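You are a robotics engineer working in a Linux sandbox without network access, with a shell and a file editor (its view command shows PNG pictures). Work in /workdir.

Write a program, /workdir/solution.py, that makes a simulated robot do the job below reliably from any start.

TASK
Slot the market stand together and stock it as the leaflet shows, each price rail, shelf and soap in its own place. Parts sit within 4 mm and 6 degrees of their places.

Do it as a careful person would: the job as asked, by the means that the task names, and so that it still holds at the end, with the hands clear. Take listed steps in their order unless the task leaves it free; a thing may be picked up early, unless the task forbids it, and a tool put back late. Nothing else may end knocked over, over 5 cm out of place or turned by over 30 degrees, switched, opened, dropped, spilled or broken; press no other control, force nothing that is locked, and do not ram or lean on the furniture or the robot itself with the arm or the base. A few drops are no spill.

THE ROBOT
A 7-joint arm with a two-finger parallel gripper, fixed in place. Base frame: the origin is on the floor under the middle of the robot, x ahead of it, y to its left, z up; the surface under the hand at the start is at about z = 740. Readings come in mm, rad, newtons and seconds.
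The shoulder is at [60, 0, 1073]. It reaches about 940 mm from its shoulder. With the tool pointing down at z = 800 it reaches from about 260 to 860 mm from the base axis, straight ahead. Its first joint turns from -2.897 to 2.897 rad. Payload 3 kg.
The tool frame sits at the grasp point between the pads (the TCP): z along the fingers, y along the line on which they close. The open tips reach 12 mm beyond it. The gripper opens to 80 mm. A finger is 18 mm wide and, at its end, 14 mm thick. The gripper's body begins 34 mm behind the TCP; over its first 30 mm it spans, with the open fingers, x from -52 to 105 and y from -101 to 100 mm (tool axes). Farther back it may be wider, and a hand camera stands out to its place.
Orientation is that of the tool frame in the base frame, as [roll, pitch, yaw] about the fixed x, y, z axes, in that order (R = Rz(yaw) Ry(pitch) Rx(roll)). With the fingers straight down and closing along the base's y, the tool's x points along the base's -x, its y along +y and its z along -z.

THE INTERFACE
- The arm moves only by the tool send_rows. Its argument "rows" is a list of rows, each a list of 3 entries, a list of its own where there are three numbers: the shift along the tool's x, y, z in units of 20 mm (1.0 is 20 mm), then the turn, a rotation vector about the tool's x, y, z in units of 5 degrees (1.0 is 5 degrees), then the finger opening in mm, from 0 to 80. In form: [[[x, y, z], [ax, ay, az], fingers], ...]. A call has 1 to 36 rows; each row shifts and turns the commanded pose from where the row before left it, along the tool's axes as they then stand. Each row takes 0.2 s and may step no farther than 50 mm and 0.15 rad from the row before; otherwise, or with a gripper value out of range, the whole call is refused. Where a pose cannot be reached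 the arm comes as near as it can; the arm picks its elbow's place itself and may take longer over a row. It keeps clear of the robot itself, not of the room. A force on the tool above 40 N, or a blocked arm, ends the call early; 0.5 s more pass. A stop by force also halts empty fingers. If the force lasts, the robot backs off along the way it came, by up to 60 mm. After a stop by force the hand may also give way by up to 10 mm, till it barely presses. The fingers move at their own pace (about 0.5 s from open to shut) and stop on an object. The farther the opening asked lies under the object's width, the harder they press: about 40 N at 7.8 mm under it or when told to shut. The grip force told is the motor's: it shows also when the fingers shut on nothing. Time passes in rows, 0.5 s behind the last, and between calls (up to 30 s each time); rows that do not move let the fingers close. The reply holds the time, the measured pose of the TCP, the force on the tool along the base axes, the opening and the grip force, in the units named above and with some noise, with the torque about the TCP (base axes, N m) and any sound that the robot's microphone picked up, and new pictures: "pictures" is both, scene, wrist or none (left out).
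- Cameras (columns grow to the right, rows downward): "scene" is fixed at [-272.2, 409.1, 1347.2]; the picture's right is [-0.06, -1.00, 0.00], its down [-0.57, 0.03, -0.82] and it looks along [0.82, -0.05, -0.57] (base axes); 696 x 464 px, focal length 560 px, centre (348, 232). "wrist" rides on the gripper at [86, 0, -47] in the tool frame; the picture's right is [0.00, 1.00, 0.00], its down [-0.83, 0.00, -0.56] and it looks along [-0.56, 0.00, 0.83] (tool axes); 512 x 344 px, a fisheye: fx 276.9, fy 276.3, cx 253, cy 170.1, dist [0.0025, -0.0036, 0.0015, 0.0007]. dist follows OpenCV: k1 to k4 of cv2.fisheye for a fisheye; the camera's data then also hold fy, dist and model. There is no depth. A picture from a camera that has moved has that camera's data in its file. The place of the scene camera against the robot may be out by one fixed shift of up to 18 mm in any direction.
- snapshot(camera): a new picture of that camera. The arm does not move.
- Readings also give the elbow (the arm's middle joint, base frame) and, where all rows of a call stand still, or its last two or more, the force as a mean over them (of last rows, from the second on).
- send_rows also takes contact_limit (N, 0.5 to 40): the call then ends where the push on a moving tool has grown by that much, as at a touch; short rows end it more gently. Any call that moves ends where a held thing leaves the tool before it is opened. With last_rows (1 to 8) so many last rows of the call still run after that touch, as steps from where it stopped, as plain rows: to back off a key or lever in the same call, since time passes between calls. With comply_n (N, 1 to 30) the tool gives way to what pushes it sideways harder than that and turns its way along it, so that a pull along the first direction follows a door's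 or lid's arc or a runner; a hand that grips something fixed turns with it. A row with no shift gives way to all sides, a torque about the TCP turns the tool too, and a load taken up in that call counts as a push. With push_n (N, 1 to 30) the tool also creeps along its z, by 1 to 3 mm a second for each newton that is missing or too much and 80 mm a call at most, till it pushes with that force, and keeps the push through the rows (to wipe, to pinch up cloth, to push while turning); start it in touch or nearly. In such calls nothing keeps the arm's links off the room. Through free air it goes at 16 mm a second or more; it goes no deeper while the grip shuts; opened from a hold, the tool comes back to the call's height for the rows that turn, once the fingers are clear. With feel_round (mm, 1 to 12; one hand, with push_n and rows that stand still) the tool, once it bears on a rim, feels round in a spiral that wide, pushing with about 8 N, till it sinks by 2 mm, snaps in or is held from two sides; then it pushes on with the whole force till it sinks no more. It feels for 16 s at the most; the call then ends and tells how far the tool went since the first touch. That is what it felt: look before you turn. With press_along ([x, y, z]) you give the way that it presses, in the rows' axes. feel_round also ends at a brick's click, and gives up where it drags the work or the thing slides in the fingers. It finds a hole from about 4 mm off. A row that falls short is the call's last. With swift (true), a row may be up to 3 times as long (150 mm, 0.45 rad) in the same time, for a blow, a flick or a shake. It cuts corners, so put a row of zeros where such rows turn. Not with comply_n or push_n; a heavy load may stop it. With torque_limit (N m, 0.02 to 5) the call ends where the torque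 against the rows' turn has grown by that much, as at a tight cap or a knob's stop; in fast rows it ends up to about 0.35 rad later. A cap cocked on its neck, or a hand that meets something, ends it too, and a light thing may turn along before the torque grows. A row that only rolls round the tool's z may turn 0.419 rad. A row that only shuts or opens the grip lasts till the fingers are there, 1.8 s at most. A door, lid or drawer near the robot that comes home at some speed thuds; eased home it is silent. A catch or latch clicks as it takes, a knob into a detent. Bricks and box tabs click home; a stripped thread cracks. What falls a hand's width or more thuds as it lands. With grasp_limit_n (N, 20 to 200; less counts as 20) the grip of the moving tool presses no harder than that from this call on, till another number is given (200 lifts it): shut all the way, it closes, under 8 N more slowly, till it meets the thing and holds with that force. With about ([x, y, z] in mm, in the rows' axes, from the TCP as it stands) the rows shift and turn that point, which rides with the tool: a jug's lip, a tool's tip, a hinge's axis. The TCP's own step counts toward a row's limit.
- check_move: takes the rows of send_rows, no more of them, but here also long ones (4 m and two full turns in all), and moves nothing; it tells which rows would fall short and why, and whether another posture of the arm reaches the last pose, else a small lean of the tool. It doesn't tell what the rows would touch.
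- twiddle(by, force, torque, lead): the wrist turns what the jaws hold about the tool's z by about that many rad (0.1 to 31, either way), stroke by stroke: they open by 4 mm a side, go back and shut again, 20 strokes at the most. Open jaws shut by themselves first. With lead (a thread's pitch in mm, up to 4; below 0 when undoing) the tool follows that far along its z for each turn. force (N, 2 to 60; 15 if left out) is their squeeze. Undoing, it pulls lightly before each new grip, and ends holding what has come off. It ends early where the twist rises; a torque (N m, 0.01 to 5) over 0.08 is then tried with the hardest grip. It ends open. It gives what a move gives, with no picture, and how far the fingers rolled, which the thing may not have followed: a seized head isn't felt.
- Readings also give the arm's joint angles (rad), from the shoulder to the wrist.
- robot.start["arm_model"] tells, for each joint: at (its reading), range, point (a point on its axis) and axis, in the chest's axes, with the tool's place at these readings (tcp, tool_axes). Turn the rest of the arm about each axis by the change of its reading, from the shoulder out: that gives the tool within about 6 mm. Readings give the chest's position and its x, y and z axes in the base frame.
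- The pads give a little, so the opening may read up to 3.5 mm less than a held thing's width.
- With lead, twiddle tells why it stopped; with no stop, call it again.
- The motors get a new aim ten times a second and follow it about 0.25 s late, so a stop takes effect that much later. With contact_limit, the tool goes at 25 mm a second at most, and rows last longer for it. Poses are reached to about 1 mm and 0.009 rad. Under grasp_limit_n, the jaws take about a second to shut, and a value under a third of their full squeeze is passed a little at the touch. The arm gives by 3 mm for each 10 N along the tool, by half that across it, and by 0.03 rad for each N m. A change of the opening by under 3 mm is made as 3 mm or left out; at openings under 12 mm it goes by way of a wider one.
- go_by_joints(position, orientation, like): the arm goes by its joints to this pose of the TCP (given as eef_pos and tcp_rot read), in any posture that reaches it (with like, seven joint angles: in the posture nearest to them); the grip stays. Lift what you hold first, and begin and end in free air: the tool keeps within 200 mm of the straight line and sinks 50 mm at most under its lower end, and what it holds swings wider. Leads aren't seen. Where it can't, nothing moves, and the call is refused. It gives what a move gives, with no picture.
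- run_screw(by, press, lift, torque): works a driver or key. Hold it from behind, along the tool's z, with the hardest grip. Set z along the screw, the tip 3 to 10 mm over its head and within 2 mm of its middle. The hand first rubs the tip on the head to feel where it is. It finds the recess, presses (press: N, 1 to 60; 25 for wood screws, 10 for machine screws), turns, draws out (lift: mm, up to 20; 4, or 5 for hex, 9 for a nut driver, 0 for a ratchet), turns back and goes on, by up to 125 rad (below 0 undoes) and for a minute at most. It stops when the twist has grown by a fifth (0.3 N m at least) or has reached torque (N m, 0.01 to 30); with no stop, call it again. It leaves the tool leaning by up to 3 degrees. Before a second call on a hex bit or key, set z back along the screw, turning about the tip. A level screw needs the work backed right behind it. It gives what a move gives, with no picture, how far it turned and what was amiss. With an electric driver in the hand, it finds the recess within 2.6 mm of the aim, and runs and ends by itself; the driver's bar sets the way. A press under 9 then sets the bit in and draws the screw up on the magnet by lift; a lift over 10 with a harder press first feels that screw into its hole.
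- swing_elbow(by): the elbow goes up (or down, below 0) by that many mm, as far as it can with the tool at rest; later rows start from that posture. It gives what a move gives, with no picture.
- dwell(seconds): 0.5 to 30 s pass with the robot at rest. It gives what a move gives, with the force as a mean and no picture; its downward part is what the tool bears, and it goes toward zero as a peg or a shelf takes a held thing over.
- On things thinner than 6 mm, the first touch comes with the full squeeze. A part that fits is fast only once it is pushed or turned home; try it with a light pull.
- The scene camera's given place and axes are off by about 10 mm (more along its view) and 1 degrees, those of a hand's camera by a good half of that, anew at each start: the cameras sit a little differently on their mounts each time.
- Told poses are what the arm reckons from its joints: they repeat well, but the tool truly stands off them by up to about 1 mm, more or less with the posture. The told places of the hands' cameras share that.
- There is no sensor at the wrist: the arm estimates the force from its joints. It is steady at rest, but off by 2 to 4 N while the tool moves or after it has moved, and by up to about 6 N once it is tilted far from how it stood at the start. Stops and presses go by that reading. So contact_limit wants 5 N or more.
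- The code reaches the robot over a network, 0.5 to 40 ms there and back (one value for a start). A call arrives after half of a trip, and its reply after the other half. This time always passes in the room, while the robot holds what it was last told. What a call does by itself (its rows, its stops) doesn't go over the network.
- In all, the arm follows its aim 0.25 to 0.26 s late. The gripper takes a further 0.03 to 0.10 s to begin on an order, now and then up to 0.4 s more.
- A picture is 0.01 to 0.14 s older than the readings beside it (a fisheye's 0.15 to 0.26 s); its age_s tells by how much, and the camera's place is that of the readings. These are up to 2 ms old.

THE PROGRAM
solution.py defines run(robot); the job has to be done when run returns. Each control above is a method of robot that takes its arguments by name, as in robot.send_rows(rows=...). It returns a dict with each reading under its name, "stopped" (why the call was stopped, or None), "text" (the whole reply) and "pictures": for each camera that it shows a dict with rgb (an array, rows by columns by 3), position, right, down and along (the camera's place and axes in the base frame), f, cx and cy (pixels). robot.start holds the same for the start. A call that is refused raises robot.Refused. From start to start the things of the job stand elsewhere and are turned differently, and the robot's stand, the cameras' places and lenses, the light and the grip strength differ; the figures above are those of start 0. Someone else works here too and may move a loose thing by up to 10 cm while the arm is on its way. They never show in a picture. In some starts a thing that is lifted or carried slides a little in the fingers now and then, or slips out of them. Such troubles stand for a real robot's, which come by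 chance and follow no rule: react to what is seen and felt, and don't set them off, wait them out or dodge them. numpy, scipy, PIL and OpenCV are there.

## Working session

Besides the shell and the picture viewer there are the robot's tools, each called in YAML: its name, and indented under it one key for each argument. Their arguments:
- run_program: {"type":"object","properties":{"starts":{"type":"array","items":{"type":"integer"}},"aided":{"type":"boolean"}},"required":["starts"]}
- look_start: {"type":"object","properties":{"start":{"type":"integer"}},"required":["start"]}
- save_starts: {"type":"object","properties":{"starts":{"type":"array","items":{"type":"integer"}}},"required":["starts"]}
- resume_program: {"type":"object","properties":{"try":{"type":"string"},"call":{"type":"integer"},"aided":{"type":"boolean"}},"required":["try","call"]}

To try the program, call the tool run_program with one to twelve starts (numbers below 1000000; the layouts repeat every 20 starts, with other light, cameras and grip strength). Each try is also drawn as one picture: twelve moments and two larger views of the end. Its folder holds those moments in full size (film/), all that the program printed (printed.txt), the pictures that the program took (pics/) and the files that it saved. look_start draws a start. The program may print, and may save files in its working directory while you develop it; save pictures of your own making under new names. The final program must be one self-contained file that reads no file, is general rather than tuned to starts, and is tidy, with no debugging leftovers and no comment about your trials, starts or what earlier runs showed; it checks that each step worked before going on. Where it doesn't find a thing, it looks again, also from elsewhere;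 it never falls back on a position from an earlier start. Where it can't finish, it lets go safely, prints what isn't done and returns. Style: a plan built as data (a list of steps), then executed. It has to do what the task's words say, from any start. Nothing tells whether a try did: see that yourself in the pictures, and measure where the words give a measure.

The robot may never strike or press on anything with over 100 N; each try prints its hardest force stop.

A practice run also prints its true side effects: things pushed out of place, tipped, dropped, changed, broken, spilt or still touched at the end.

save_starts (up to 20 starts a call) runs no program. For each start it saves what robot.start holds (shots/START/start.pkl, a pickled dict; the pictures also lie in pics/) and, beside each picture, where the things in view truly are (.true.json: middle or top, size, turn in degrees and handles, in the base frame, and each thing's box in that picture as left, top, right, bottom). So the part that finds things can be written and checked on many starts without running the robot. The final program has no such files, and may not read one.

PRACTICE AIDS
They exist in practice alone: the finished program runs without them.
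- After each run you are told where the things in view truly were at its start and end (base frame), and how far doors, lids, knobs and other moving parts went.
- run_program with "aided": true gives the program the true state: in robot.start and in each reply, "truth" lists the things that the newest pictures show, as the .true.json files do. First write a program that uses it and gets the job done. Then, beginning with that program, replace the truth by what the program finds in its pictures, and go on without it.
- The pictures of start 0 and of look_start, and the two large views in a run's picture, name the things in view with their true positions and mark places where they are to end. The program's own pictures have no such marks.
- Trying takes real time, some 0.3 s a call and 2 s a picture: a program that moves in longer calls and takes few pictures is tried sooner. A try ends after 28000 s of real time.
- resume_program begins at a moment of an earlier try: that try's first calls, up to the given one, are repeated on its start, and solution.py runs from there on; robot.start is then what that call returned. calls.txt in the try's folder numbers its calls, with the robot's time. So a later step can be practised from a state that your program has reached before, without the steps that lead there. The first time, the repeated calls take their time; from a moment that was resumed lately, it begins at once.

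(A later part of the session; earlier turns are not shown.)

```bash
cd /workdir; wc -l src/*.py; ls dev | head -150
```

```text
   120 src/a_geometry.py
   357 src/b_shapes.py
   284 src/c_camera.py
   256 src/d_search.py
   175 src/e_arm.py
   294 src/f_bench.py
   217 src/g_grips.py
   292 src/h_hand.py
   308 src/i_job.py
  2303 total
_sol.py
build.py
cal0.npy
cols.pkl
core.py
crop.py
drops.py
dry.py
e1.py
e10.py
e11.py
e12.py
e13.py
e14.py
e15.py
e16.py
e17.py
e18.py
e19.py
e2.py
e20.py
e21.py
e22.py
e23.py
e24.py
e25.py
e26.py
e27.py
e28.py
e29.py
e3.py
e30.py
e31.py
e32.py
e33.py
e34.py
e35.py
e36.py
e37.py
e38.py
e39.py
e4.py
e5.py
e6.py
e7.py
e8.py
e9.py
ed.py
explib.py
final_022.py
hook.py
inject.py
mkresume.py
mont.py
mount0.npy
mounts.pkl
resume.py
show.py
src_012
src_015
src_017
src_021
src_022
src_024
src_025
src_026
src_027
state.py
t1.py
t10.py
t11.py
t12.py
t13.py
t14.py
t15.py
t16.py
t17.py
t18.py
t19.py
t2.py
t20.py
t21.py
t22.py
t23.py
t24.py
t25.py
t26.py
t27.py
t28.py
t29.py
t3.py
t30.py
t31.py
t32.py
t33.py
t34.py
t35.py
t36.py
t37.py
t38.py
t39.py
t4.py
t40.py
t41.py
t42.py
t43.py
t44.py
t45.py
t46.py
t47.py
t48.py
t49.py
t5.py
t50.py
t51.py
t52.py
t53.py
t54.py
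t55.py
t56.py
t57.py
t6.py
t60.py
t61.py
t62.py
t63.py
t64.py
t65.py
t66.py
t67.py
t68.py
t69.py
t7.py
t70.py
t71.py
t72.py
t73.py
t74.py
t75.py
t76.py
t77.py
t78.py
t79.py
t8.py
t80.py
t81.py
t82.py
t83.py
t84.py
t85.py
```

```bash
cd /workdir; cat src/g_grips.py
```

```text
# ---------------------------------------------------------------- the plan and the grips

# How far above its seat a part is clear of it.
ENTRY = {"panel": 15.0, "rail": 34.0, "sign": 36.0, "shelf": 8.0, "candle": 4.0, "soap": 4.0, "tin": 4.0}
LOOSE = (*GOODS, "sign")              # what can stand on the bare table
MOST_LEAN = 69.5                      # of the hand, in degrees from straight down
SHALLOW = 6.0                         # the cost of a shallow grip
IN_POCKET = POCKET_FLOOR + FINGER_TIP + 1.2


@dataclass(eq=False)
class Step:
    kind: str
    place: str
    seat: np.ndarray                  # in the base's frame
    guides: tuple                     # the parts that form the seat
    thing: Thing = None               # the part that has been put there

    def part_on(self, base):
        """Its part as it will sit on a base at that pose."""
        return Thing(self.kind, SHAPES[self.kind], base @ self.seat, self.seat)


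def make_plan(wares, soaps):
    """The leaflet's steps, for the wares from the lowest tier up and the soaps from left to right."""
    tiers = {ware: (name, pose(0, y, GROOVE_FLOOR + z))
             for ware, name, y, z in zip(wares, ("lowest", "middle", "top"), RISERS, TREADS)}
    plan = [Step("panel", f"{side} groove", pose(x, 0, GROOVE_FLOOR), ("base",))
            for side, x in (("left", -GROOVE_X), ("right", GROOVE_X))]
    plan += [Step(f"{ware} rail", f"{name} slots", tier @ pose(0, SLOT_AT, -RAIL_HEIGHT), ("panel",))
             for ware, (name, tier) in tiers.items()]
    plan += [Step(f"{ware} shelf", f"{name} tabs", tier @ pose(0, TAB_AT), ("panel", f"{ware} rail"))
             for ware, (name, tier) in tiers.items()]
    plan += [Step("sign", "posts", pose(0, POST_SLOT_Y, GROOVE_FLOOR + POST_SLOT_FLOOR - SIGN_NOTCH), ("panel",))]
    goods = {"candle": ["candle"] * 2, "soap": [f"{colour} soap" for colour in soaps], "tin": ["tin"] * 3}
    for ware, kinds in goods.items():
        name, tier = tiers[ware]
        plan += [Step(kind, f"pocket {i + 1} of the {name} shelf", tier @ pose(x, TAB_AT, POCKET_FLOOR),
                      (f"{ware} shelf",)) for i, (kind, x) in enumerate(zip(kinds, POCKETS[ware]))]
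    return plan


@dataclass(eq=False)
class Grip:
    T: np.ndarray                     # the tool's pose in the part's frame
    width: float
    opening: float                    # before the grip and after it
    cost: float = 0.0
    least: float = 2.5                # the room that the hand needs


@cache
def usual_grips(kind):
    """Grips from above on a part that is the right way up; the deeper ones hold it better if it slides."""
    family, (width, _, height) = kind.split()[-1], SHAPES[kind].high - SHAPES[kind].low
    if family == "panel":
        grips = [Grip(hand_pose((0, y + TAB_AT, z - 3), 90, lean), 6, 26, (131 - z) / 20 + lean / 20)
                 for y, z in zip(RISERS, TREADS) for lean in (20, 28, 35, 42)]
    elif family == "rail":
        grips = [Grip(hand_pose((x, 0, z), heading), 6, opening, cost)
                 for x, heading in ((-37, 0), (37, 180)) for z, opening, cost in ((24, 14, 0), (29, 18, SHALLOW))]
    elif family == "sign":
        grips = [Grip(hand_pose((side * x, 0, z - depth), 90 + 90 * side, lean), 6, 18, lean / 10 + cost)
                 for side in (-1, 1) for x, z, lean in ((37, 71, 0), (44, 72, 20), (50, 72, 35))
                 for depth, cost in ((14, 0), (0, SHALLOW))]
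    elif kind == "candle shelf":
        grips = [Grip(hand_pose((x, 0, FINGER_TIP + 2), heading), 50, 62) for x, heading in ((-37, 0), (37, 180))]
    elif family == "shelf":
        y, wall, opening = (-20.9, 8.3, 20) if kind == "tin shelf" else (-18.0, 14.1, 22)
        return [Grip(hand_pose((0, y, IN_POCKET), heading), wall, opening) for heading in (0, 180)]
    else:
        heights = [(20.5, 0)] if family == "tin" else [(height - 16, 0), (height - 6, SHALLOW)]
        grips = [Grip(hand_pose((0, 0, z), 90, lean), width, width + 8, abs(lean - 15) / 10 + cost)
                 for lean in (0, 8, 15, 22) for z, cost in heights]
        if family == "soap":
            grips += [Grip(hand_pose((0, 0, z), 0, lean), 20, 30, 2 + cost) for lean in (0, 15) for z, cost in heights]
    part = [Thing(kind, SHAPES[kind], np.eye(4))]
    return [grip for grip in grips if clearance(hand_shape(max(26, round(grip.width) + 20)), grip.T, part) > 6]


# Where else a part can be pinched: the point, the axis along which the fingers close, the width and the opening.
PINCHES = {
    "panel": [((0, 78, 158), 1, 24, 44), *(((0, y, z), 0, 6, 26) for y, z in ((-13, 85), (39, 125), (78, 165)))],
    "rail": [*(((x, 0, 17), 2, 34, 48) for x in (0, 50)), *(((x, 0, 27), 1, 6, 20) for x in (0, 50, 100))],
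    "sign": [((87, 0, 37), 2, 73, 80), *(((x, 0, z), 1, 6, 20) for x, z in ((0, 72), (60, 68), (100, 58)))],
    "shelf": [*(((x, 0, 4.5), 1, 50, 64) for x in (0, 45, 85, 102)), *(((x, 14, 4.5), 2, 8, 30) for x in (30, 85))],
    "soap": [*(((0, 0, z), axis, width, width + 10) for z in (18, 32) for axis, width in ((0, 40), (1, 20))),
             ((0, 0, 23), 2, 46, 56)],
    "candle": [*(((0, 0, z), 1, 40, 50) for z in (18, 32)), ((0, 10, 21.75), 2, 43.5, 54)],
    "tin": [*(((0, 0, z), 1, 36, 46) for z in (12, 20)), ((0, 10, 11), 2, 22, 32)],
}


@cache
def all_grips(kind):
    """Also the pinches, from each side on which the part may lie and at any lean."""
    shape, grips = SHAPES[kind], list(usual_grips(kind))
    part = [Thing(kind, shape, np.eye(4))]
    for (point, axis, width, opening), side in itertools.product(PINCHES[kind.split()[-1]], QUARTER_TURNS):
        for lean in (-52.5, -45, -30, -15, 0, 15, 22.5, 30, 45) if side[axis, 1] else ():
            tips = apply(hand_pose((0, 0, 0), 0, lean), [(-9, 0, FINGER_TIP), (9, 0, FINGER_TIP)])
            frame = shifted(side, point)
            T = frame @ hand_pose((0, 0, max(0.0, shape.lowest(inv(frame)) + 0.8 - tips[:, 2].min())), 0, lean)
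            if shape.round or all(clearance(hand_shape(wide), T, part) > least
                                  for wide, least in ((opening, -1), (100, 2.5))):
                lever = np.linalg.norm(point - shape.middle)
                grips.append(Grip(T, width, opening, 8 + abs(lean) / 15 + lever / 20, -0.5))
    if kind == "candle shelf":
        grips += [Grip(hand_pose((x, -22.7, IN_POCKET), heading), 4.5, 14, 12) for x, heading in ((-42, 0), (42, 180))]
    return grips


@cache
def turns_of(kind):
    """The turns about its own upright that leave a part looking the same."""
    step = 15 if SHAPES[kind].round else 360 if kind == "panel" else 180
    return [pose(yaw=turn) for turn in range(0, 360, step)]


def hand_cost(bench, tool, grip, spare, *but):
    """How awkward it is to have a grip with the tool at that pose; infinite if it can't be had."""
    if lean_of(tool) > MOST_LEAN:
        return np.inf
    reach = min(reach_margin(near) for near in (tool, raised(tool, 35), backed(tool, 32)))
    failures = sum(gap(tool, bad) < 12 and turn_between(tool, bad) < 10 for bad in bench.shunned)
    if reach < 0 or failures > 2:
        return np.inf
    cost = 15 / (reach + 4) + 20 * max(0.0, tool[2, 2] + 0.7) + 6 * failures
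    for near in (*(raised(tool, by) for by in (0, 6, 20, 40)), backed(tool, 20), raised(backed(tool, 20), 25)):
        room = bench.arm_room(near, grip.opening, *but, floor=-3.0)
        if room < grip.least + spare:
            return np.inf
        cost += 7 / (max(room, 0) + 1)
    cost += 8 * (clearance(LINE_OF_SIGHT, tool, bench.besides(*but)) < 0)
    return cost if bench.arm_room(tool, grip.width, *but, floor=-3.0) > -1 else np.inf


def tipped(shape, T, grip, angle):
    """The pose T tipped onto one of its lower edges, so that the hand leans less."""
    ahead, points = unit((T @ grip.T)[:3, 2] * [1, 1, 0]), apply(T, shape.skin)
    turn = twist(np.r_[0, 0, 0, np.radians(angle) * np.cross(UP, ahead)])
    turned = turned_about(points[(points @ (ahead - UP)).argmax()], turn) @ T
    return raised(turned, shape.lowest(T) - shape.lowest(turned))


class Place:
    """A pose that a thing has or may be given, and what each grip costs there.

    With `tip`, the thing may also be let go that many degrees short of the pose, to settle into it.
    """

    def __init__(self, bench, thing, T, *ignored, spare=0.0, tip=0.0):
        self.T, self.shape, self.tip = T, thing.shape, tip
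        self.poses = [T @ turn for turn in turns_of(thing.kind)]
        self.cost = lambda grip, T: hand_cost(bench, T @ grip.T, grip, spare, thing, *ignored)
        self.way, self.way_down = cache(self.best_way), cache(self.best_way_down)

    def best_way(self, grip):
        """The least cost, and the one of the thing's like poses that has it."""
        return min(((self.cost(grip, T), T) for T in self.poses), key=lambda way: way[0])

    def best_way_down(self, grip):
        """The same for letting go."""
        leaning = [T for T in self.poses if self.tip and 0 < lean_of(T @ grip.T) - self.tip < MOST_LEAN]
        poses = [tipped(self.shape, T, grip, self.tip) for T in leaning]
        return min([self.way(grip), *((self.cost(grip, T) + self.tip / 4, T) for T in poses)], key=lambda way: way[0])

    def allows(self, grips):
        return any(self.cost(grip, T) < np.inf for grip in grips for T in self.poses)


@dataclass
class Move:
    cost: float
    grip: Grip
    start: np.ndarray                 # the part's poses: when gripped, when let go and when it has settled
    end: np.ndarray
    rest: np.ndarray


def link(start, end, grips):
    """The best move from one place to another; None if there is none."""
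    ways = [(grip, start.way(grip), end.way_down(grip)) for grip in grips if start.way(grip)[0] < np.inf]
    moves = [Move(grip.cost + up[0] + down[0], grip, up[1], down[1], end.T) for grip, up, down in ways]
    return min((move for move in moves if move.cost < np.inf), key=lambda move: move.cost, default=None)


def route(start, spots, grips, leads_on):
    """The first of the fewest moves, from spot to spot, that end on one which leads on; None if there are none."""
    reached = [(start, None)]
    for _ in range(3):
        sources, reached, left = reached, [], []
        for spot in spots:
            first = next((first or move for source, first in sources
                          for move in [link(source, spot, grips)] if move), None)
            if first is None:
                left.append(spot)
            elif leads_on(spot.T):
                return first
            elif sum(turn_between(other.T, spot.T) < 15 for other, _ in reached) < 2:
                reached.append((spot, first))
        spots = left
    return None


def reachable(kind, T, margin):
    return any(min(reach_margin(T @ grip.T), reach_margin(raised(T @ grip.T, 35))) > margin
               for grip in usual_grips(kind))


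def hook_poses(tip):
    """Tool poses that lean toward the robot, with the fingers' lowest edge at the origin of `tip`."""
    poses = [hand_pose((0, 0, 0), heading, lean) for heading, lean in ((-90, -20), (-90, -30), (-90, -40), (90, 15))]
    return [tip @ shifted(T, -min(apply(T, [(-9, 0, FINGER_TIP), (9, 0, FINGER_TIP)]), key=lambda p: p[2]))
            for T in poses]
```

```bash
cd /workdir; cat src/h_hand.py
```

```text
# ---------------------------------------------------------------- measuring, taking and putting

NUDGES = (0, 0, 4, -4)
SEATED = spread_of(1, 1, 1, 0.7, 0.7, 0.7)


def in_place(thing, T):
    """Whether the pose T is, with some margin, as good as the thing's own."""
    off = untwist(inv(thing.T) @ T) * [1, 1, 1, 1, 1, not thing.shape.round]
    return np.linalg.norm(off[:3]) < 3.2 and np.linalg.norm(off[3:]) < np.radians(4.5)


class Handler(Bench):
    """Takes parts and puts them down, by eye and by feel."""

    def stand(self):
        return [thing for thing in self.besides() if thing.seat is not None]

    def loose(self, families=LOOSE):
        return [thing for thing in self.besides() if thing.family in families and thing.seat is None]

    def fit_stand(self, views, parts, sigma, span=np.zeros(6), T=None):
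        shape = joined([(part.shape, part.seat) for part in parts])
        T = self.base.T if T is None else T
        others = [Thing(t.kind, t.shape, t.T if t.seat is None else T @ t.seat) for t in self.besides(*parts)]
        if self.held:
            others += [Thing("held", self.held.shape, view.tool @ self.hold) for view in views]
        return fit_widely(views, shape, T, sigma, span, others)

    def move_stand(self, T):
        for part in self.stand():
            part.T = T @ part.seat

    def measure_stand(self, views):
        """Note where the stand is now; False if it has been moved."""
        known = self.base.T
        fit = self.fit_stand(views, self.stand(), RESTING * [0.6, 0.6, 1, 1, 1, 0.3])
        if fit.share < 0.75 or not fit.good:
            fit = self.find_stand()
        self.move_stand(upright(fit.T, self.table))
        return gap(known, fit.T) < 8 and turn_between(known, fit.T) < 3

    def find_stand(self):
        """Look for the stand from farther off."""
        shape = joined([(part.shape, part.seat) for part in self.stand()])
        known, near, views = self.base.T, self.base.T[:2, 3], []
        for turns in ((-30, 30), (0, 70)):
            views += [self.look_at(self.base.middle, turn, 65, 400) for turn in turns]
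            found = search(views, shape, pose(z=self.table), near - 135, near + 135, self.on_table, 3)
            best = best_of(self.fit_stand(views, self.stand(), RESTING, ASTRAY, turned_like(T, known))
                           for T in (known, *(T for _, T in found)))
            if best.good and best.share > 0.68:
                return best
        raise Trouble("the stand can't be made out")

    def measure(self, thing, views, span=ASTRAY):
        """Note where a thing at rest is now; False if the views don't show it there."""
        fit = fit_widely(views, thing.shape, thing.T, RESTING if thing.level else LEANING, span, self.besides(thing))
        if fit.good and fit.share > 0.63:
            thing.T = fit.T
            return True
        return False

    def measure_hold(self, view):
        """Note how the held part sits between the fingers, where it may have slid or swung."""
        sigma = spread_of(1.5, 1.0, 1.5, 1.0 if self.held.family == "shelf" else 0.2, 1.5, 0.2)
        views, down = [view.from_tool(), self.scene().from_tool()], unit(-view.tool[2, :3] * [1, 0, 1])
        others = [Thing("hand", hand_shape(round(view.opening)), np.eye(4))]
        others += [Thing(part.kind, part.shape, inv(view.tool) @ part.T) for part in self.stand()]

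        def fit_from(start):
            fit = fit_widely(views, self.held.shape, start, sigma, spread_of(12, 2, 12, 0, 10, 0), others, np.eye(4))
            far = gap(fit.T, self.hold) > 4 or turn_between(fit.T, self.hold) > 5       # that needs more proof
            if (fit.T @ self.grasp.T)[:3, 3] @ down < -5:                               # nothing slides upward
                return Fit(self.hold, 0.0, 0, -np.inf)
            return replace(fit, count=fit.count - 20 * far, merit=fit.merit - 8 * far)

        fit = fit_from(self.hold)
        if fit.share < 0.75 or fit.count < 45:
            starts = [shifted(self.hold, slide * down) for slide in (8, 16, 24)]
            starts += [pose(pitch=swing) @ self.hold for swing in range(-90, 91, 18) if swing and not fit.good]
            fit = best_of([fit, *map(fit_from, starts)])
        if fit.good:
            self.hold = fit.T

    def fit_freely(self, thing, views, near, far, starts=()):
        """The best fit of a thing that may lie anyhow, most likely within `far` of a point; else a guess or None."""
        shape, others = thing.shape, self.besides(thing)
        sigma, solid = spread_of(5, 5, 5, *[300 / shape.radius] * 3), [t for t in others if t.family != "rack"]
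        firm = [t for t in solid if t.family not in GOODS]
        faded = [unexplained(view, others, self.floor_in(view)) for view in views]

        def borne_out(T):
            blot = pose(*apply(T, shape.middle)[:2], shape.lowest(T))
            looks = [(shape, T), (SHAPES["blot"], blot)] if thing.kind == "tin" else [(shape, T)]
            return any(support(faded, look, at[None]) > 0.3 for look, at in looks)

        def possible(fit):
            return (fit.count and clearance(shape, fit.T, firm) > -6 and overlap(shape, fit.T, solid) < 0.2
                    and shape.lowest(fit.T) > self.table - 6 and self.room(shape, fit.T, thing) < 15
                    and (fit.share > 0.85 and fit.count > 300 or borne_out(fit.T)))

        def best_three(fits):
            return sorted(fits, key=lambda fit: -fit.merit)[:3]

        starts = [*starts, *self.guesses(thing, faded, near - far, near + far)]
        fits = [fit_edges(views, shape, T, sigma, others) for start in starts for T in flips(shape, start)]
        fits += [fit_edges(views, shape, fit.T @ pose(slide), sigma, others)
                 for fit in best_three(fits) if shape.high[0] > 100 for slide in (-80, -60, -40, -20, 20, 40, 60, 80)]
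        fits = [fit_widely(views, shape, right_end_up(views, shape, fit.T), sigma, 2 * sigma, others)
                for fit in best_three(filter(possible, fits))]
        fits = [fit for fit in fits if fit.good and possible(fit)]
        return best_of(fits) if fits else Fit(starts[0], 0.0, 0, -np.inf) if starts else None

    def guesses(self, thing, faded, *box):
        """Poses that a lost thing may have: lying anyhow, or level within a box."""
        shape, rests = thing.shape, [(thing.shape, self.rest(thing.kind))]
        found = search_freely(faded, shape, self.table, self.on_table)
        if thing.family == "shelf":
            rests = [(side, side.laid(pose(roll=roll), self.table + z))
                     for side, roll in ((shape, 0), (shape.under, 180)) for z in (0, 14, 26, 42, 64, 100)]
        if thing.kind == "tin":
            blots = search(faded, SHAPES["blot"], pose(z=self.table), *box, lambda at: self.on_table(at, 5), 3)
            turns = [np.eye(4), *(pose(yaw=yaw, roll=90) for yaw in range(0, 180, 20))]
            found += [T @ shape.laid(turn, 0) for score, T in blots if score > 0.4 for turn in turns]
        return found + [T for side, rest in rests for _, T in search(faded, side, rest, *box, self.on_table, 3)]

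    def find_again(self, thing):
        """Look for a thing that may lie anyhow, round where it was last known and then all over the table."""
        bearing, last = bearing_of(self.base.middle), np.r_[thing.middle[:2], self.table + 20]
        aside, lower = ((0, 0), (20, 12), (-20, 12), (0, -10))[thing.missed % 4]
        nearby = (self.look_at(last, turn + aside, 65 - lower, 400) for turn in (-50, 0, 50))
        all_over = (self.look_down(radius, bearing + turn + aside / 3)
                    for turn in (35, 5, -25) for radius in (400, 720))
        for looks, near, far in ((nearby, last, 200), (all_over, self.base.middle, 600)):
            fit = self.fit_freely(thing, list(looks), near[:2], far)
            if fit:
                thing.T = fit.T
                views = [self.look_at(thing.middle, turn - aside, 58 - lower, 170 + thing.shape.radius)
                         for turn in (65, 0, -65)]
                fit = self.fit_freely(thing, views, thing.T[:2, 3], 60, [thing.T])
                if fit.share > 0.65 and fit.count > 70:
                    return self.note_pose(thing, views, fit)
        thing.T, thing.level = pose(*last[:2]), False     # on the floor, for all that is known
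        thing.missed += 1
        raise Trouble(f"the {thing.kind} is nowhere to be seen")

    def note_pose(self, thing, views, fit):
        """Note a thing's pose: squarely at rest if the views bear that out, else as fitted; and its neighbours'."""
        heights = {0.0, 20.0, REST_HEIGHT.get(thing.family, 0.0) * right_way_up(fit.T)}
        square = best_of(fit_edges(views, thing.shape, squared(thing.shape, fit.T, self.table + height), RESTING,
                                   self.besides(thing)) for height in heights)
        thing.level = bool(square.merit > fit.merit - 0.15 * abs(fit.merit) - 5)
        thing.T, self.close_views = square.T if thing.level else fit.T, {thing: views}
        for other in self.loose(ENTRY):
            if other is not thing and clearance(other.shape, other.T, [thing]) < 20:
                self.measure(other, views)

    def take(self, thing, move):
        """Look at a thing from just before it, grip it and lift it."""
        grip, thing.T, self.aim = move.grip, move.start, move.start @ move.grip.T
        self.straighten_arm()
        views, self.close_views = self.close_views.get(thing, []), {}
        if not views and not thing.level:
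            views = [self.look_at(thing.middle, turn, 55, 250) for turn in (-40, 40)]
        for span, places in ((ASTRAY, ((85, 0), (32, 50), (32, 25))), (0 * ASTRAY, ((32, 0), (20, 25)))):
            hovers = [nearest_reached(raised(backed(thing.T @ grip.T, back), up)) for back, up in places]
            self.travel(max(hovers, key=lambda tool: min(self.hand_room(tool), 6)))
            if span.any():
                self.arm.grip(grip.opening)
            views.append(self.picture())
            if not self.measure(thing, views, span):
                self.find_again(thing)
                raise Trouble(f"the {thing.kind} isn't where it was")
        seen = thing.T @ grip.T
        goal = raised(seen, max(0.0, self.table + 0.5 - hand_shape(round(grip.opening)).lowest(seen)))
        if self.arm_room(goal, grip.opening, thing, floor=-3.0) < grip.least - 2:
            raise Trouble(f"the {thing.kind} has been moved")
        self.arm.line(backed(goal, 22))
        if not self.arm.feel(goal, 3.0) and gap(self.arm.tool, goal) > 2.5:
            raise Trouble(f"the fingers met something on their way to the {thing.kind}")
        self.arm.settle(goal)
        if not -5 < self.arm.grip(0, 25 if thing.family in GOODS else 200) - grip.width < 4:
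            self.arm.grip(grip.opening)
            self.arm.back_off(20)
            raise Trouble(f"the fingers missed the {thing.kind}")
        if thing.level and self.in_slot(thing.shape, thing.T):
            self.slots.append(upright(thing.T, self.table + RACK_FLOOR) @ pose(yaw=90 * (thing.kind == "panel")))
        slide = (inv(seen) @ self.arm.tool)[:3, 3] * [1, 0, 1]
        self.held, self.hold, self.grasp = thing, inv(grip.T @ pose(*slide)), grip
        self.arm.least_opening = grip.width / 2
        if not self.arm.rise(30, 6.0):
            raise Trouble(f"the {thing.kind} didn't come up")

    def in_slot(self, shape, T):
        return abs(shape.lowest(T) - self.table - RACK_FLOOR) < 2

    def lower(self, goal, entry):
        """Feel the held part down to the pose `goal`, from `entry` above it; True once it is there."""
        tool = goal @ inv(self.hold)
        if self.arm.settle(raised(tool, entry + 2)):
            self.arm.feel(raised(tool, -4), 1.5)
            if self.arm.tool[2, 3] - tool[2, 3] > 1.8:
                self.arm.feel_round()
            if self.arm.tool[2, 3] - tool[2, 3] < max(2.8, min(entry / 3, 6.0)):
                return True
        self.arm.rise(max(8.0, tool[2, 3] + entry + 8 - self.arm.tool[2, 3]), 6.0)
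        return False

    def hover(self, goal, height):
        """Bring the held part that high over the pose `goal`, and measure its hold there."""
        self.aim = goal @ inv(self.hold)
        if reach_margin(self.aim) < -12 or self.arm_room(self.aim, self.grasp.width, floor=-3.0) < -2:
            raise Trouble(f"the {self.held.kind} has shifted in the fingers")
        tool = nearest_reached(raised(self.aim, height))
        if gap(self.arm.tool, tool) > 60 or turn_between(self.arm.tool, tool) > 30:
            self.travel(tool)
        elif not self.arm.feel(tool, 5.0, 12.0):
            self.arm.rise(10)
        view = self.picture()
        self.measure_hold(view)
        return view

    def let_go(self):
        self.arm.rise(0.7)
        thing, self.held = self.held, None
        thing.T = self.arm.tool @ self.hold
        self.arm.grip(self.grasp.opening)
        self.arm.back_off(20)
        self.arm.rise(25)

    def insert(self, step, seat):
        """Bring the held part over its seat, measure both, and feel it home."""
        entry = ENTRY[self.held.family]
        guides = [part for part in self.stand() if part.kind in step.guides]
        for height, nudge in [(50, None), *((8, nudge) for nudge in NUDGES)]:
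            view = self.hover(self.base.T @ seat, entry + height)
            if not self.measure_stand([view]):
                raise Trouble("the stand has been moved")
            if nudge is not None:
                fit = self.fit_stand([view], guides, spread_of(1, 1, 0.3, 0.1, 0.1, 0.3))
                if self.lower((fit.T if fit.good else self.base.T) @ pose(nudge) @ seat, entry):
                    return self.let_go()
        raise Trouble(f"the {step.kind} doesn't go in")

    def set_down(self, spot):
        """Stand the held part on something level, or in a slot."""
        thing, slotted = self.held, self.in_slot(self.held.shape, spot)
        entry, across = 18.0 if slotted else 4.0, np.eye(3)[np.argmin(thing.shape.high - thing.shape.low)]
        self.hover(spot, entry + 45)
        for nudge in NUDGES:
            self.hover(spot, entry + 8)
            if self.lower(spot @ pose(*nudge * across), entry):
                self.let_go()
                thing.T = squared(thing.shape, thing.T, thing.shape.lowest(spot))
                thing.level = bool(right_way_up(spot) or not slotted)
                return
        raise Trouble(f"the {thing.kind} can't be set down there")

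    def sits(self, thing, views):
        """Whether a part shows in its seat, in these views or further ones; if not, note where it shows."""
        for turn in (None, -45, 50):
            if turn is not None:
                views = [*views[-2:], self.look_at(thing.middle, turn, 50, 230)]
            fit = fit_edges(views, thing.shape, thing.T, SEATED, self.besides(thing), (3, 2, 2, 2))
            if fit.good and fit.share > 0.7 and in_place(thing, fit.T):
                return True
        fit = fit_widely(views, thing.shape, thing.T, 4 * SEATED, 8 * SEATED, self.besides(thing))
        if fit.good and in_place(thing, fit.T):
            return True
        thing.T, thing.seat, thing.level = fit.T, None, False
        if not fit.good or fit.share < 0.7:
            with suppress(Trouble):
                self.find_again(thing)
        return False

    def drag(self, thing, tip, opening, distance):
        """Hook the fingers in at `tip`, a pose on the thing, and draw it that far toward the robot."""
        pull = -distance * tip[:3, 1]
        grip = Grip(np.eye(4), 0, opening, least=-1.0)
        cost, goal = min(((hand_cost(self, T, grip, 0), T) for T in hook_poses(tip)), key=lambda way: way[0])
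        if cost == np.inf:
            raise Trouble(f"the {thing.kind} is out of reach")
        self.arm.grip(opening)
        self.travel(raised(goal, 25))
        self.arm.settle(raised(goal, 18))
        if not self.arm.feel(goal, 1.0, 6.0):
            self.arm.rise(1.2)
        self.arm.feel(shifted(self.arm.tool, pull), 3.0, 25.0)
        self.arm.line(shifted(self.arm.tool, 3 * tip[:3, 1] + 35 * UP), 8.0)
```

```bash
cd /workdir; cat src/i_job.py
```

```text
# ---------------------------------------------------------------- doing the job


# The ways in which a part can rest on the bare table, besides the right way up.
LYING = {"panel": (pose(pitch=90), pose(pitch=-90)), "shelf": (pose(roll=180),),
         "soap": (pose(roll=90), pose(pitch=90))}
SEAT_SPARE = -1.3                     # at a seat, whose surroundings are well known, the hand needs less room


def tip_for(thing, T):
    """How many degrees short of the pose T a fallen part may be let go, to settle or topple by itself."""
    if right_way_up(thing.T):
        return 0.0
    return 70.0 * right_way_up(T) if thing.family == "shelf" else 15.0 * (thing.family in GOODS)


class Builder(Handler):
    """Carries out the plan, and makes way where a part can't go to its seat as things stand."""

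    def __init__(self, robot):
        super().__init__(robot)
        self.plan = []

    def to_do(self):
        return [step for step in self.plan if step.thing is None]

    def in_its_turn(self, thing):
        """The bench as it will be when a thing's step has come, and the place of the thing's seat then."""
        earlier = list(itertools.takewhile(lambda step: step.kind != thing.kind, self.to_do()))
        bench, gone = copy.copy(self), {step.kind for step in earlier}
        bench.things = [other for other in self.things if other.seat is not None or other.kind not in gone]
        bench.things += [step.part_on(self.base.T) for step in earlier]
        seat = self.base.T @ self.to_do()[len(earlier)].seat
        return bench, Place(bench, thing, seat, *bench.loose(ENTRY), spare=SEAT_SPARE)

    def needed_space(self, thing):
        """The stand's parts that are still to come, and the hand where it will take and put them."""
        space = []
        for step in self.to_do():
            part = step.part_on(self.base.T)
            if part.family not in LOOSE:
                alike = [t for t in (part, *self.loose(ENTRY)) if t.kind == step.kind and t is not thing]
                space += [part, *(Thing("hand", hand_shape(30), other.T @ turn @ grip.T) for other in alike
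                                  for grip in usual_grips(step.kind) for turn in turns_of(step.kind))]
        return space

    def table_spots(self, thing, rest, others):
        """Poses on the bare table for a thing that lies like `rest`, the near and roomy ones first."""
        shape, turn = thing.shape, 360 if thing.shape.round and right_way_up(rest) else 20
        points = np.vstack([apply(other.T, other.shape.skin) for other in others])
        foot = apply(rest, lattice(shape.low, shape.high, 25))
        taken = cKDTree(points[points[:, 2] < foot[:, 2].max() + 10, :2])
        spots = np.array([(*point, yaw) for point in lattice(SHOULDER[:2] - 900, SHOULDER[:2] + 900, 15)
                          if self.on_table(point, 25) for yaw in range(0, 360, turn)])
        feet = apply_each(turned_to(np.eye(4), spots), np.unique(foot * [1, 1, 0], axis=0))[..., :2]
        room = taken.query(feet, distance_upper_bound=50)[0].min(1).clip(max=50) * self.on_table(feet, 15).all(1)
        awkward = (abs(np.linalg.norm(spots[:, :2] - SHOULDER[:2], axis=1) - 560) - 130).clip(min=0)
        cost = 0.5 * np.linalg.norm(spots[:, :2] - thing.middle[:2], axis=1) - 8 * room + 3 * awkward
        cost += 200 * ~self.on_table(spots[:, :2], 70)
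        spots, chosen = spots[room > 14][np.argsort(cost[room > 14])], []
        while len(spots) and len(chosen) < 60:
            chosen.append(turned_to(rest, spots[:1])[0])
            near = np.linalg.norm(spots[:, :2] - spots[0, :2], axis=1) < 50
            spots = spots[~near | (abs(wrap(spots[:, 2] - spots[0, 2])) > 30)]
        return chosen

    def free_spots(self, thing, avoid=()):
        """Poses in which a thing can be left: on a rack, in a slot or on the table."""
        shape, others, spots = thing.shape, [*self.besides(thing), *avoid], []
        if thing.family == "sign":
            spots += [self.panel_rack.T @ pose(0, y, 20, 90) for y in (0, -30, 30, -55, 55)]
        if thing.family == "shelf":
            racks = [rack for rack in self.things if rack.kind == "rack" and rack is not self.panel_rack]
            inner_first = sorted(racks, key=lambda rack: -sum(gap(rack.T, other.T) < 40 for other in racks))
            spots += [rack.T @ shape.laid(pose(roll=roll), rack.shape.high[2] + 1)
                      for roll in (0, 180) for rack in inner_first]
        if thing.family == "panel":
            spots += [slot @ pose(yaw=turn) for slot in self.slots for turn in (90, -90)]
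        if thing.family in ("rail", "sign"):
            spots += [slot @ pose(x) @ shape.laid(pose(pitch=turn), 0)
                      for slot in self.slots for x in (0, -50, 50) for turn in (90, -90)]
        spots = [T for T in spots if clearance(shape, T, [other for other in others if other.family != "rack"]) > 14]
        for turn in (*[np.eye(4)] * (thing.family != "panel"), *LYING.get(thing.family, [pose(roll=90)])):
            spots += self.table_spots(thing, shape.laid(turn, self.table), others)
        return spots

    def shift(self, thing, grips, keep_clear=()):
        """Move a thing toward a spot from which it can go to its seat in its turn; False if there is no way."""
        start, (later, seat) = Place(self, thing, thing.T), self.in_its_turn(thing)
        if not start.allows(grips):
            return False
        for avoid in ([*keep_clear, *self.needed_space(thing)], keep_clear):
            spots = [Place(self, thing, T, spare=1.5, tip=tip_for(thing, T)) for T in self.free_spots(thing, avoid)]
            move = route(start, spots, grips,
                         lambda T: link(Place(later, thing, T, spare=2.0), seat, usual_grips(thing.kind)))
            if move:
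                self.take(thing, move)
                self.set_down(move.end)
                if move.end[2, :3] @ move.rest[2, :3] < 0.8:
                    thing.T = move.rest
                    self.find_again(thing)
                return True
        return False

    def set_aside(self, thing, keep_clear=()):
        return any(self.shift(thing, grips(thing.kind), keep_clear) for grips in (usual_grips, all_grips))

    def look_at_far_goods(self):
        """Measure more closely the goods that the survey saw only from afar."""
        for thing in self.loose(GOODS):
            if not reachable(thing.kind, toward_robot(thing.T, 1), 20):
                with suppress(Trouble):
                    self.find_again(thing)

    def fetch_stranded(self):
        """Fetch one of the goods that the stand would cut off; False if none needs it or can be had yet."""
        for thing in self.loose(GOODS):
            later = self.in_its_turn(thing)[0]
            if not Place(later, thing, thing.T, *later.loose(GOODS), spare=2.0).allows(usual_grips(thing.kind)):
                if self.set_aside(thing):
                    return True
        return False

    def clear_way(self, thing, goal, grips):
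        """Set aside a thing that keeps the hand from another or from its seat; False if none can be."""
        for families in (LOOSE, ENTRY):
            loose = [other for other in self.loose(families) if other is not thing]
            start, end = Place(self, thing, thing.T, *loose), Place(self, thing, goal, *loose, spare=SEAT_SPARE)
            move = link(start, end, grips) or link(start, start, grips)
            if move:
                tools = [backed(T @ move.grip.T, by) for T in (move.start, move.end) for by in (0, 20)]
                arm = [Thing("hand", hand_shape(round(move.grip.opening)), tool) for tool in tools]
                arm += [Thing("arm", shape, T) for tool in tools for shape, T in arm_links(tool)]
                room = {other: clearance(other.shape, other.T, arm) for other in loose}
                return any(self.set_aside(other, arm) for other in sorted(room, key=room.get) if room[other] < 6)
        return False

    def draw_shelf_nearer(self, shelf):
        """Slide a shelf along its bars until the hand can reach down on it."""
        if not self.measure(shelf, [self.look_at(shelf.middle)]):
            self.find_again(shelf)
        T, others = toward_robot(shelf.T), [thing for thing in self.besides(shelf) if thing.family != "rack"]
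        distance = 5
        while (not reachable(shelf.kind, T @ pose(y=-distance), 14)
               and clearance(shelf.shape, T @ pose(y=-distance - 5), others) > 5 and distance < 110):
            distance += 5
        pocket = min(POCKETS[shelf.kind.split()[0]], key=abs)
        self.drag(shelf, T @ pose(pocket, -3, POCKET_FLOOR + 1.1), 0, distance + 6)
        shelf.T = T @ pose(y=-distance)

    def place_base(self):
        """Choose the stand's front, and draw the base nearer if a seat is out of reach."""
        def pull_needed(T):
            along = toward_robot(T)[:3, 1]
            return next((d for d in range(0, 70, 5) if all(
                reachable(step.kind, shifted(T, -d * along) @ step.seat, 10) for step in self.plan)), 70)

        def cost(T):
            aside = abs(wrap(yaw_of(T) + 90 - bearing_of(T[:3, 3])))
            parts = [step.part_on(T) for step in self.plan]
            blocked = sum(not Place(self, part, part.T, *self.loose(), spare=SEAT_SPARE).allows(usual_grips(part.kind))
                          for part in parts)
            return aside / 5 + pull_needed(T) + 5 * blocked + 500 * (aside > 115)

        self.move_stand(min((self.base.T @ pose(yaw=turn) for turn in (0, 180)), key=cost))
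        distance = pull_needed(self.base.T)
        if distance:
            T = toward_robot(self.base.T)
            after = Thing("base", self.base.shape, shifted(self.base.T, -distance * T[:3, 1]))
            for thing in self.loose():
                if clearance(thing.shape, thing.T, [after]) < 8:
                    self.set_aside(thing, [after])
            self.measure_stand([self.look_at(self.base.middle)])
            T = toward_robot(self.base.T)
            depth = apply(inv(T) @ self.base.T, self.base.shape.skin)[:, 1].max()
            self.drag(self.base, T @ pose(0, depth + 13, 9), 80, distance + 7)
            self.move_stand(shifted(self.base.T, -distance * T[:3, 1]))
            self.measure_stand([self.look_at(self.base.middle)])

    def note_seated(self, step, thing, seat):
        step.thing, thing.seat, thing.T = thing, seat, self.base.T @ seat

    def put_in(self, step, thing, move):
        seat = inv(self.base.T) @ move.end
        self.take(thing, move)
        self.insert(step, seat)
        self.note_seated(step, thing, seat)
        self.check([step], [self.look_at(thing.middle, 25, 55, 260)])

    def attempt(self, step):
        """Put a step's part in its seat, or do the next thing that this needs."""
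        if step.kind in self.missing:
            self.find_kit([])
        if len(self.stand()) == 1:
            self.place_base()
        if step.kind.split()[-1] not in GOODS and self.fetch_stranded():
            return
        part = step.part_on(self.base.T)
        in_seat = [thing for thing in self.loose(ENTRY) if clearance(part.shape, part.T, [thing]) < 1]
        if any(self.set_aside(thing, [part]) for thing in in_seat if thing.kind != step.kind):
            return
        things = [thing for thing in in_seat or self.loose(ENTRY) if thing.kind == step.kind]
        for thing, turn in itertools.product(things, turns_of(step.kind)):
            if in_place(thing, part.T @ turn):            # it has fallen into its seat
                return self.note_seated(step, thing, step.seat @ turn)
        seats = {thing: Place(self, thing, part.T, spare=SEAT_SPARE) for thing in things}
        for grips in (usual_grips(step.kind), all_grips(step.kind)):
            moves = {thing: link(Place(self, thing, thing.T), seats[thing], grips) for thing in things}
            for thing in sorted(filter(moves.get, things), key=lambda thing: moves[thing].cost):
                return self.put_in(step, thing, moves[thing])
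            for thing in things:
                flat = thing.family == "shelf" and thing.level and right_way_up(thing.T)
                if flat and not reachable(thing.kind, toward_robot(thing.T), 4):
                    return self.draw_shelf_nearer(thing)
                seat_free = seats[thing].allows(usual_grips(step.kind))
                if seat_free and self.shift(thing, grips) or self.clear_way(thing, part.T, grips):
                    return
        for thing in things:
            self.find_again(thing)
        raise Trouble(f"the {step.kind} can't be reached" if things else f"no {step.kind} is to be seen")

    def check(self, steps, views):
        """Take back the steps whose parts the views don't show in their seats."""
        self.measure_stand(views)
        for step in steps:
            if not self.sits(step.thing, views):
                print(f"The {step.kind} doesn't sit right.")
                step.thing = None

    def check_all(self):
        """Look the finished stand over; its rails are now covered, and held down, by the shelves."""
        views = [self.look_at(self.base.middle + 90 * UP, turn, 55, 330) for turn in (-25, 25)]
        self.check([step for step in self.plan if step.thing.family != "rail"], views)

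    def put_back(self):
        """Leave the held part where it came from, or else wherever its hold allows."""
        thing, grip = self.held, Grip(inv(self.hold), self.grasp.width, self.grasp.opening, least=0.5)
        for T in [thing.T] * thing.level + self.free_spots(thing):
            cost, spot = Place(self, thing, T).way(grip)
            if cost < np.inf:
                return self.set_down(spot)
        self.lay_down()
        self.find_again(thing)

    def lay_down(self):
        """Lower the held part until it meets something, and let go."""
        height = self.held.shape.lowest(self.arm.tool @ self.hold) - self.table
        self.arm.feel(raised(self.arm.tool, -height - 5), 4.0, 6.0)
        self.let_go()

    def recover(self):
        """Get the hand free after trouble, and see where its part has gone."""
        thing = self.held
        if thing and self.arm.empty:
            self.held, thing.T = None, self.arm.tool @ self.hold
            self.arm.grip(self.grasp.opening)
            self.arm.rise(40)
            return self.find_again(thing)
        if self.aim is not None:
            self.shunned.append(self.aim)
        self.arm.rise(20, 6.0)
        if thing:
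            self.put_back()

    def carry_out(self):
        """Do the first step that isn't done, until all are and a last look confirms it."""
        troubled, tries = False, {step: 0 for step in self.plan}
        while troubled or self.to_do():
            step = next(iter(self.to_do()), self.plan[-1])
            tries[step] += 1
            if tries[step] > 20:
                raise Trouble(f"the {step.kind} can't be put in place")
            try:
                if troubled:
                    self.recover()
                else:
                    self.attempt(step)
                troubled, self.aim = False, None
                if not self.to_do():
                    self.check_all()
            except Trouble as trouble:
                print(f"{step.kind}: {trouble}")
                troubled = True

    def withdraw(self):
        """Set down what is still held, and take the hand clear."""
        if self.held and not self.arm.empty:
            self.lay_down()
        self.held, self.arm.least_opening = None, -np.inf
        self.arm.rise(60)
        self.travel(from_polar(450, to_polar(self.arm.tool)[1], TABLE + 380, 0, 0, 0))


def run(robot):
    builder = Builder(robot)
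    try:
        builder.plan = make_plan(*builder.read_leaflet(builder.survey()))
        builder.look_at_far_goods()
        builder.carry_out()
    except Exception as trouble:
        print(f"Giving up: {trouble}")
    with suppress(Trouble):
        builder.withdraw()
    undone = [f"{step.kind} ({step.place})" for step in builder.to_do()]
    if builder.plan and not undone:
        print("The stand is built and stocked.")
    else:
        print("Not done:", ", ".join(undone) or "the whole stand")
```

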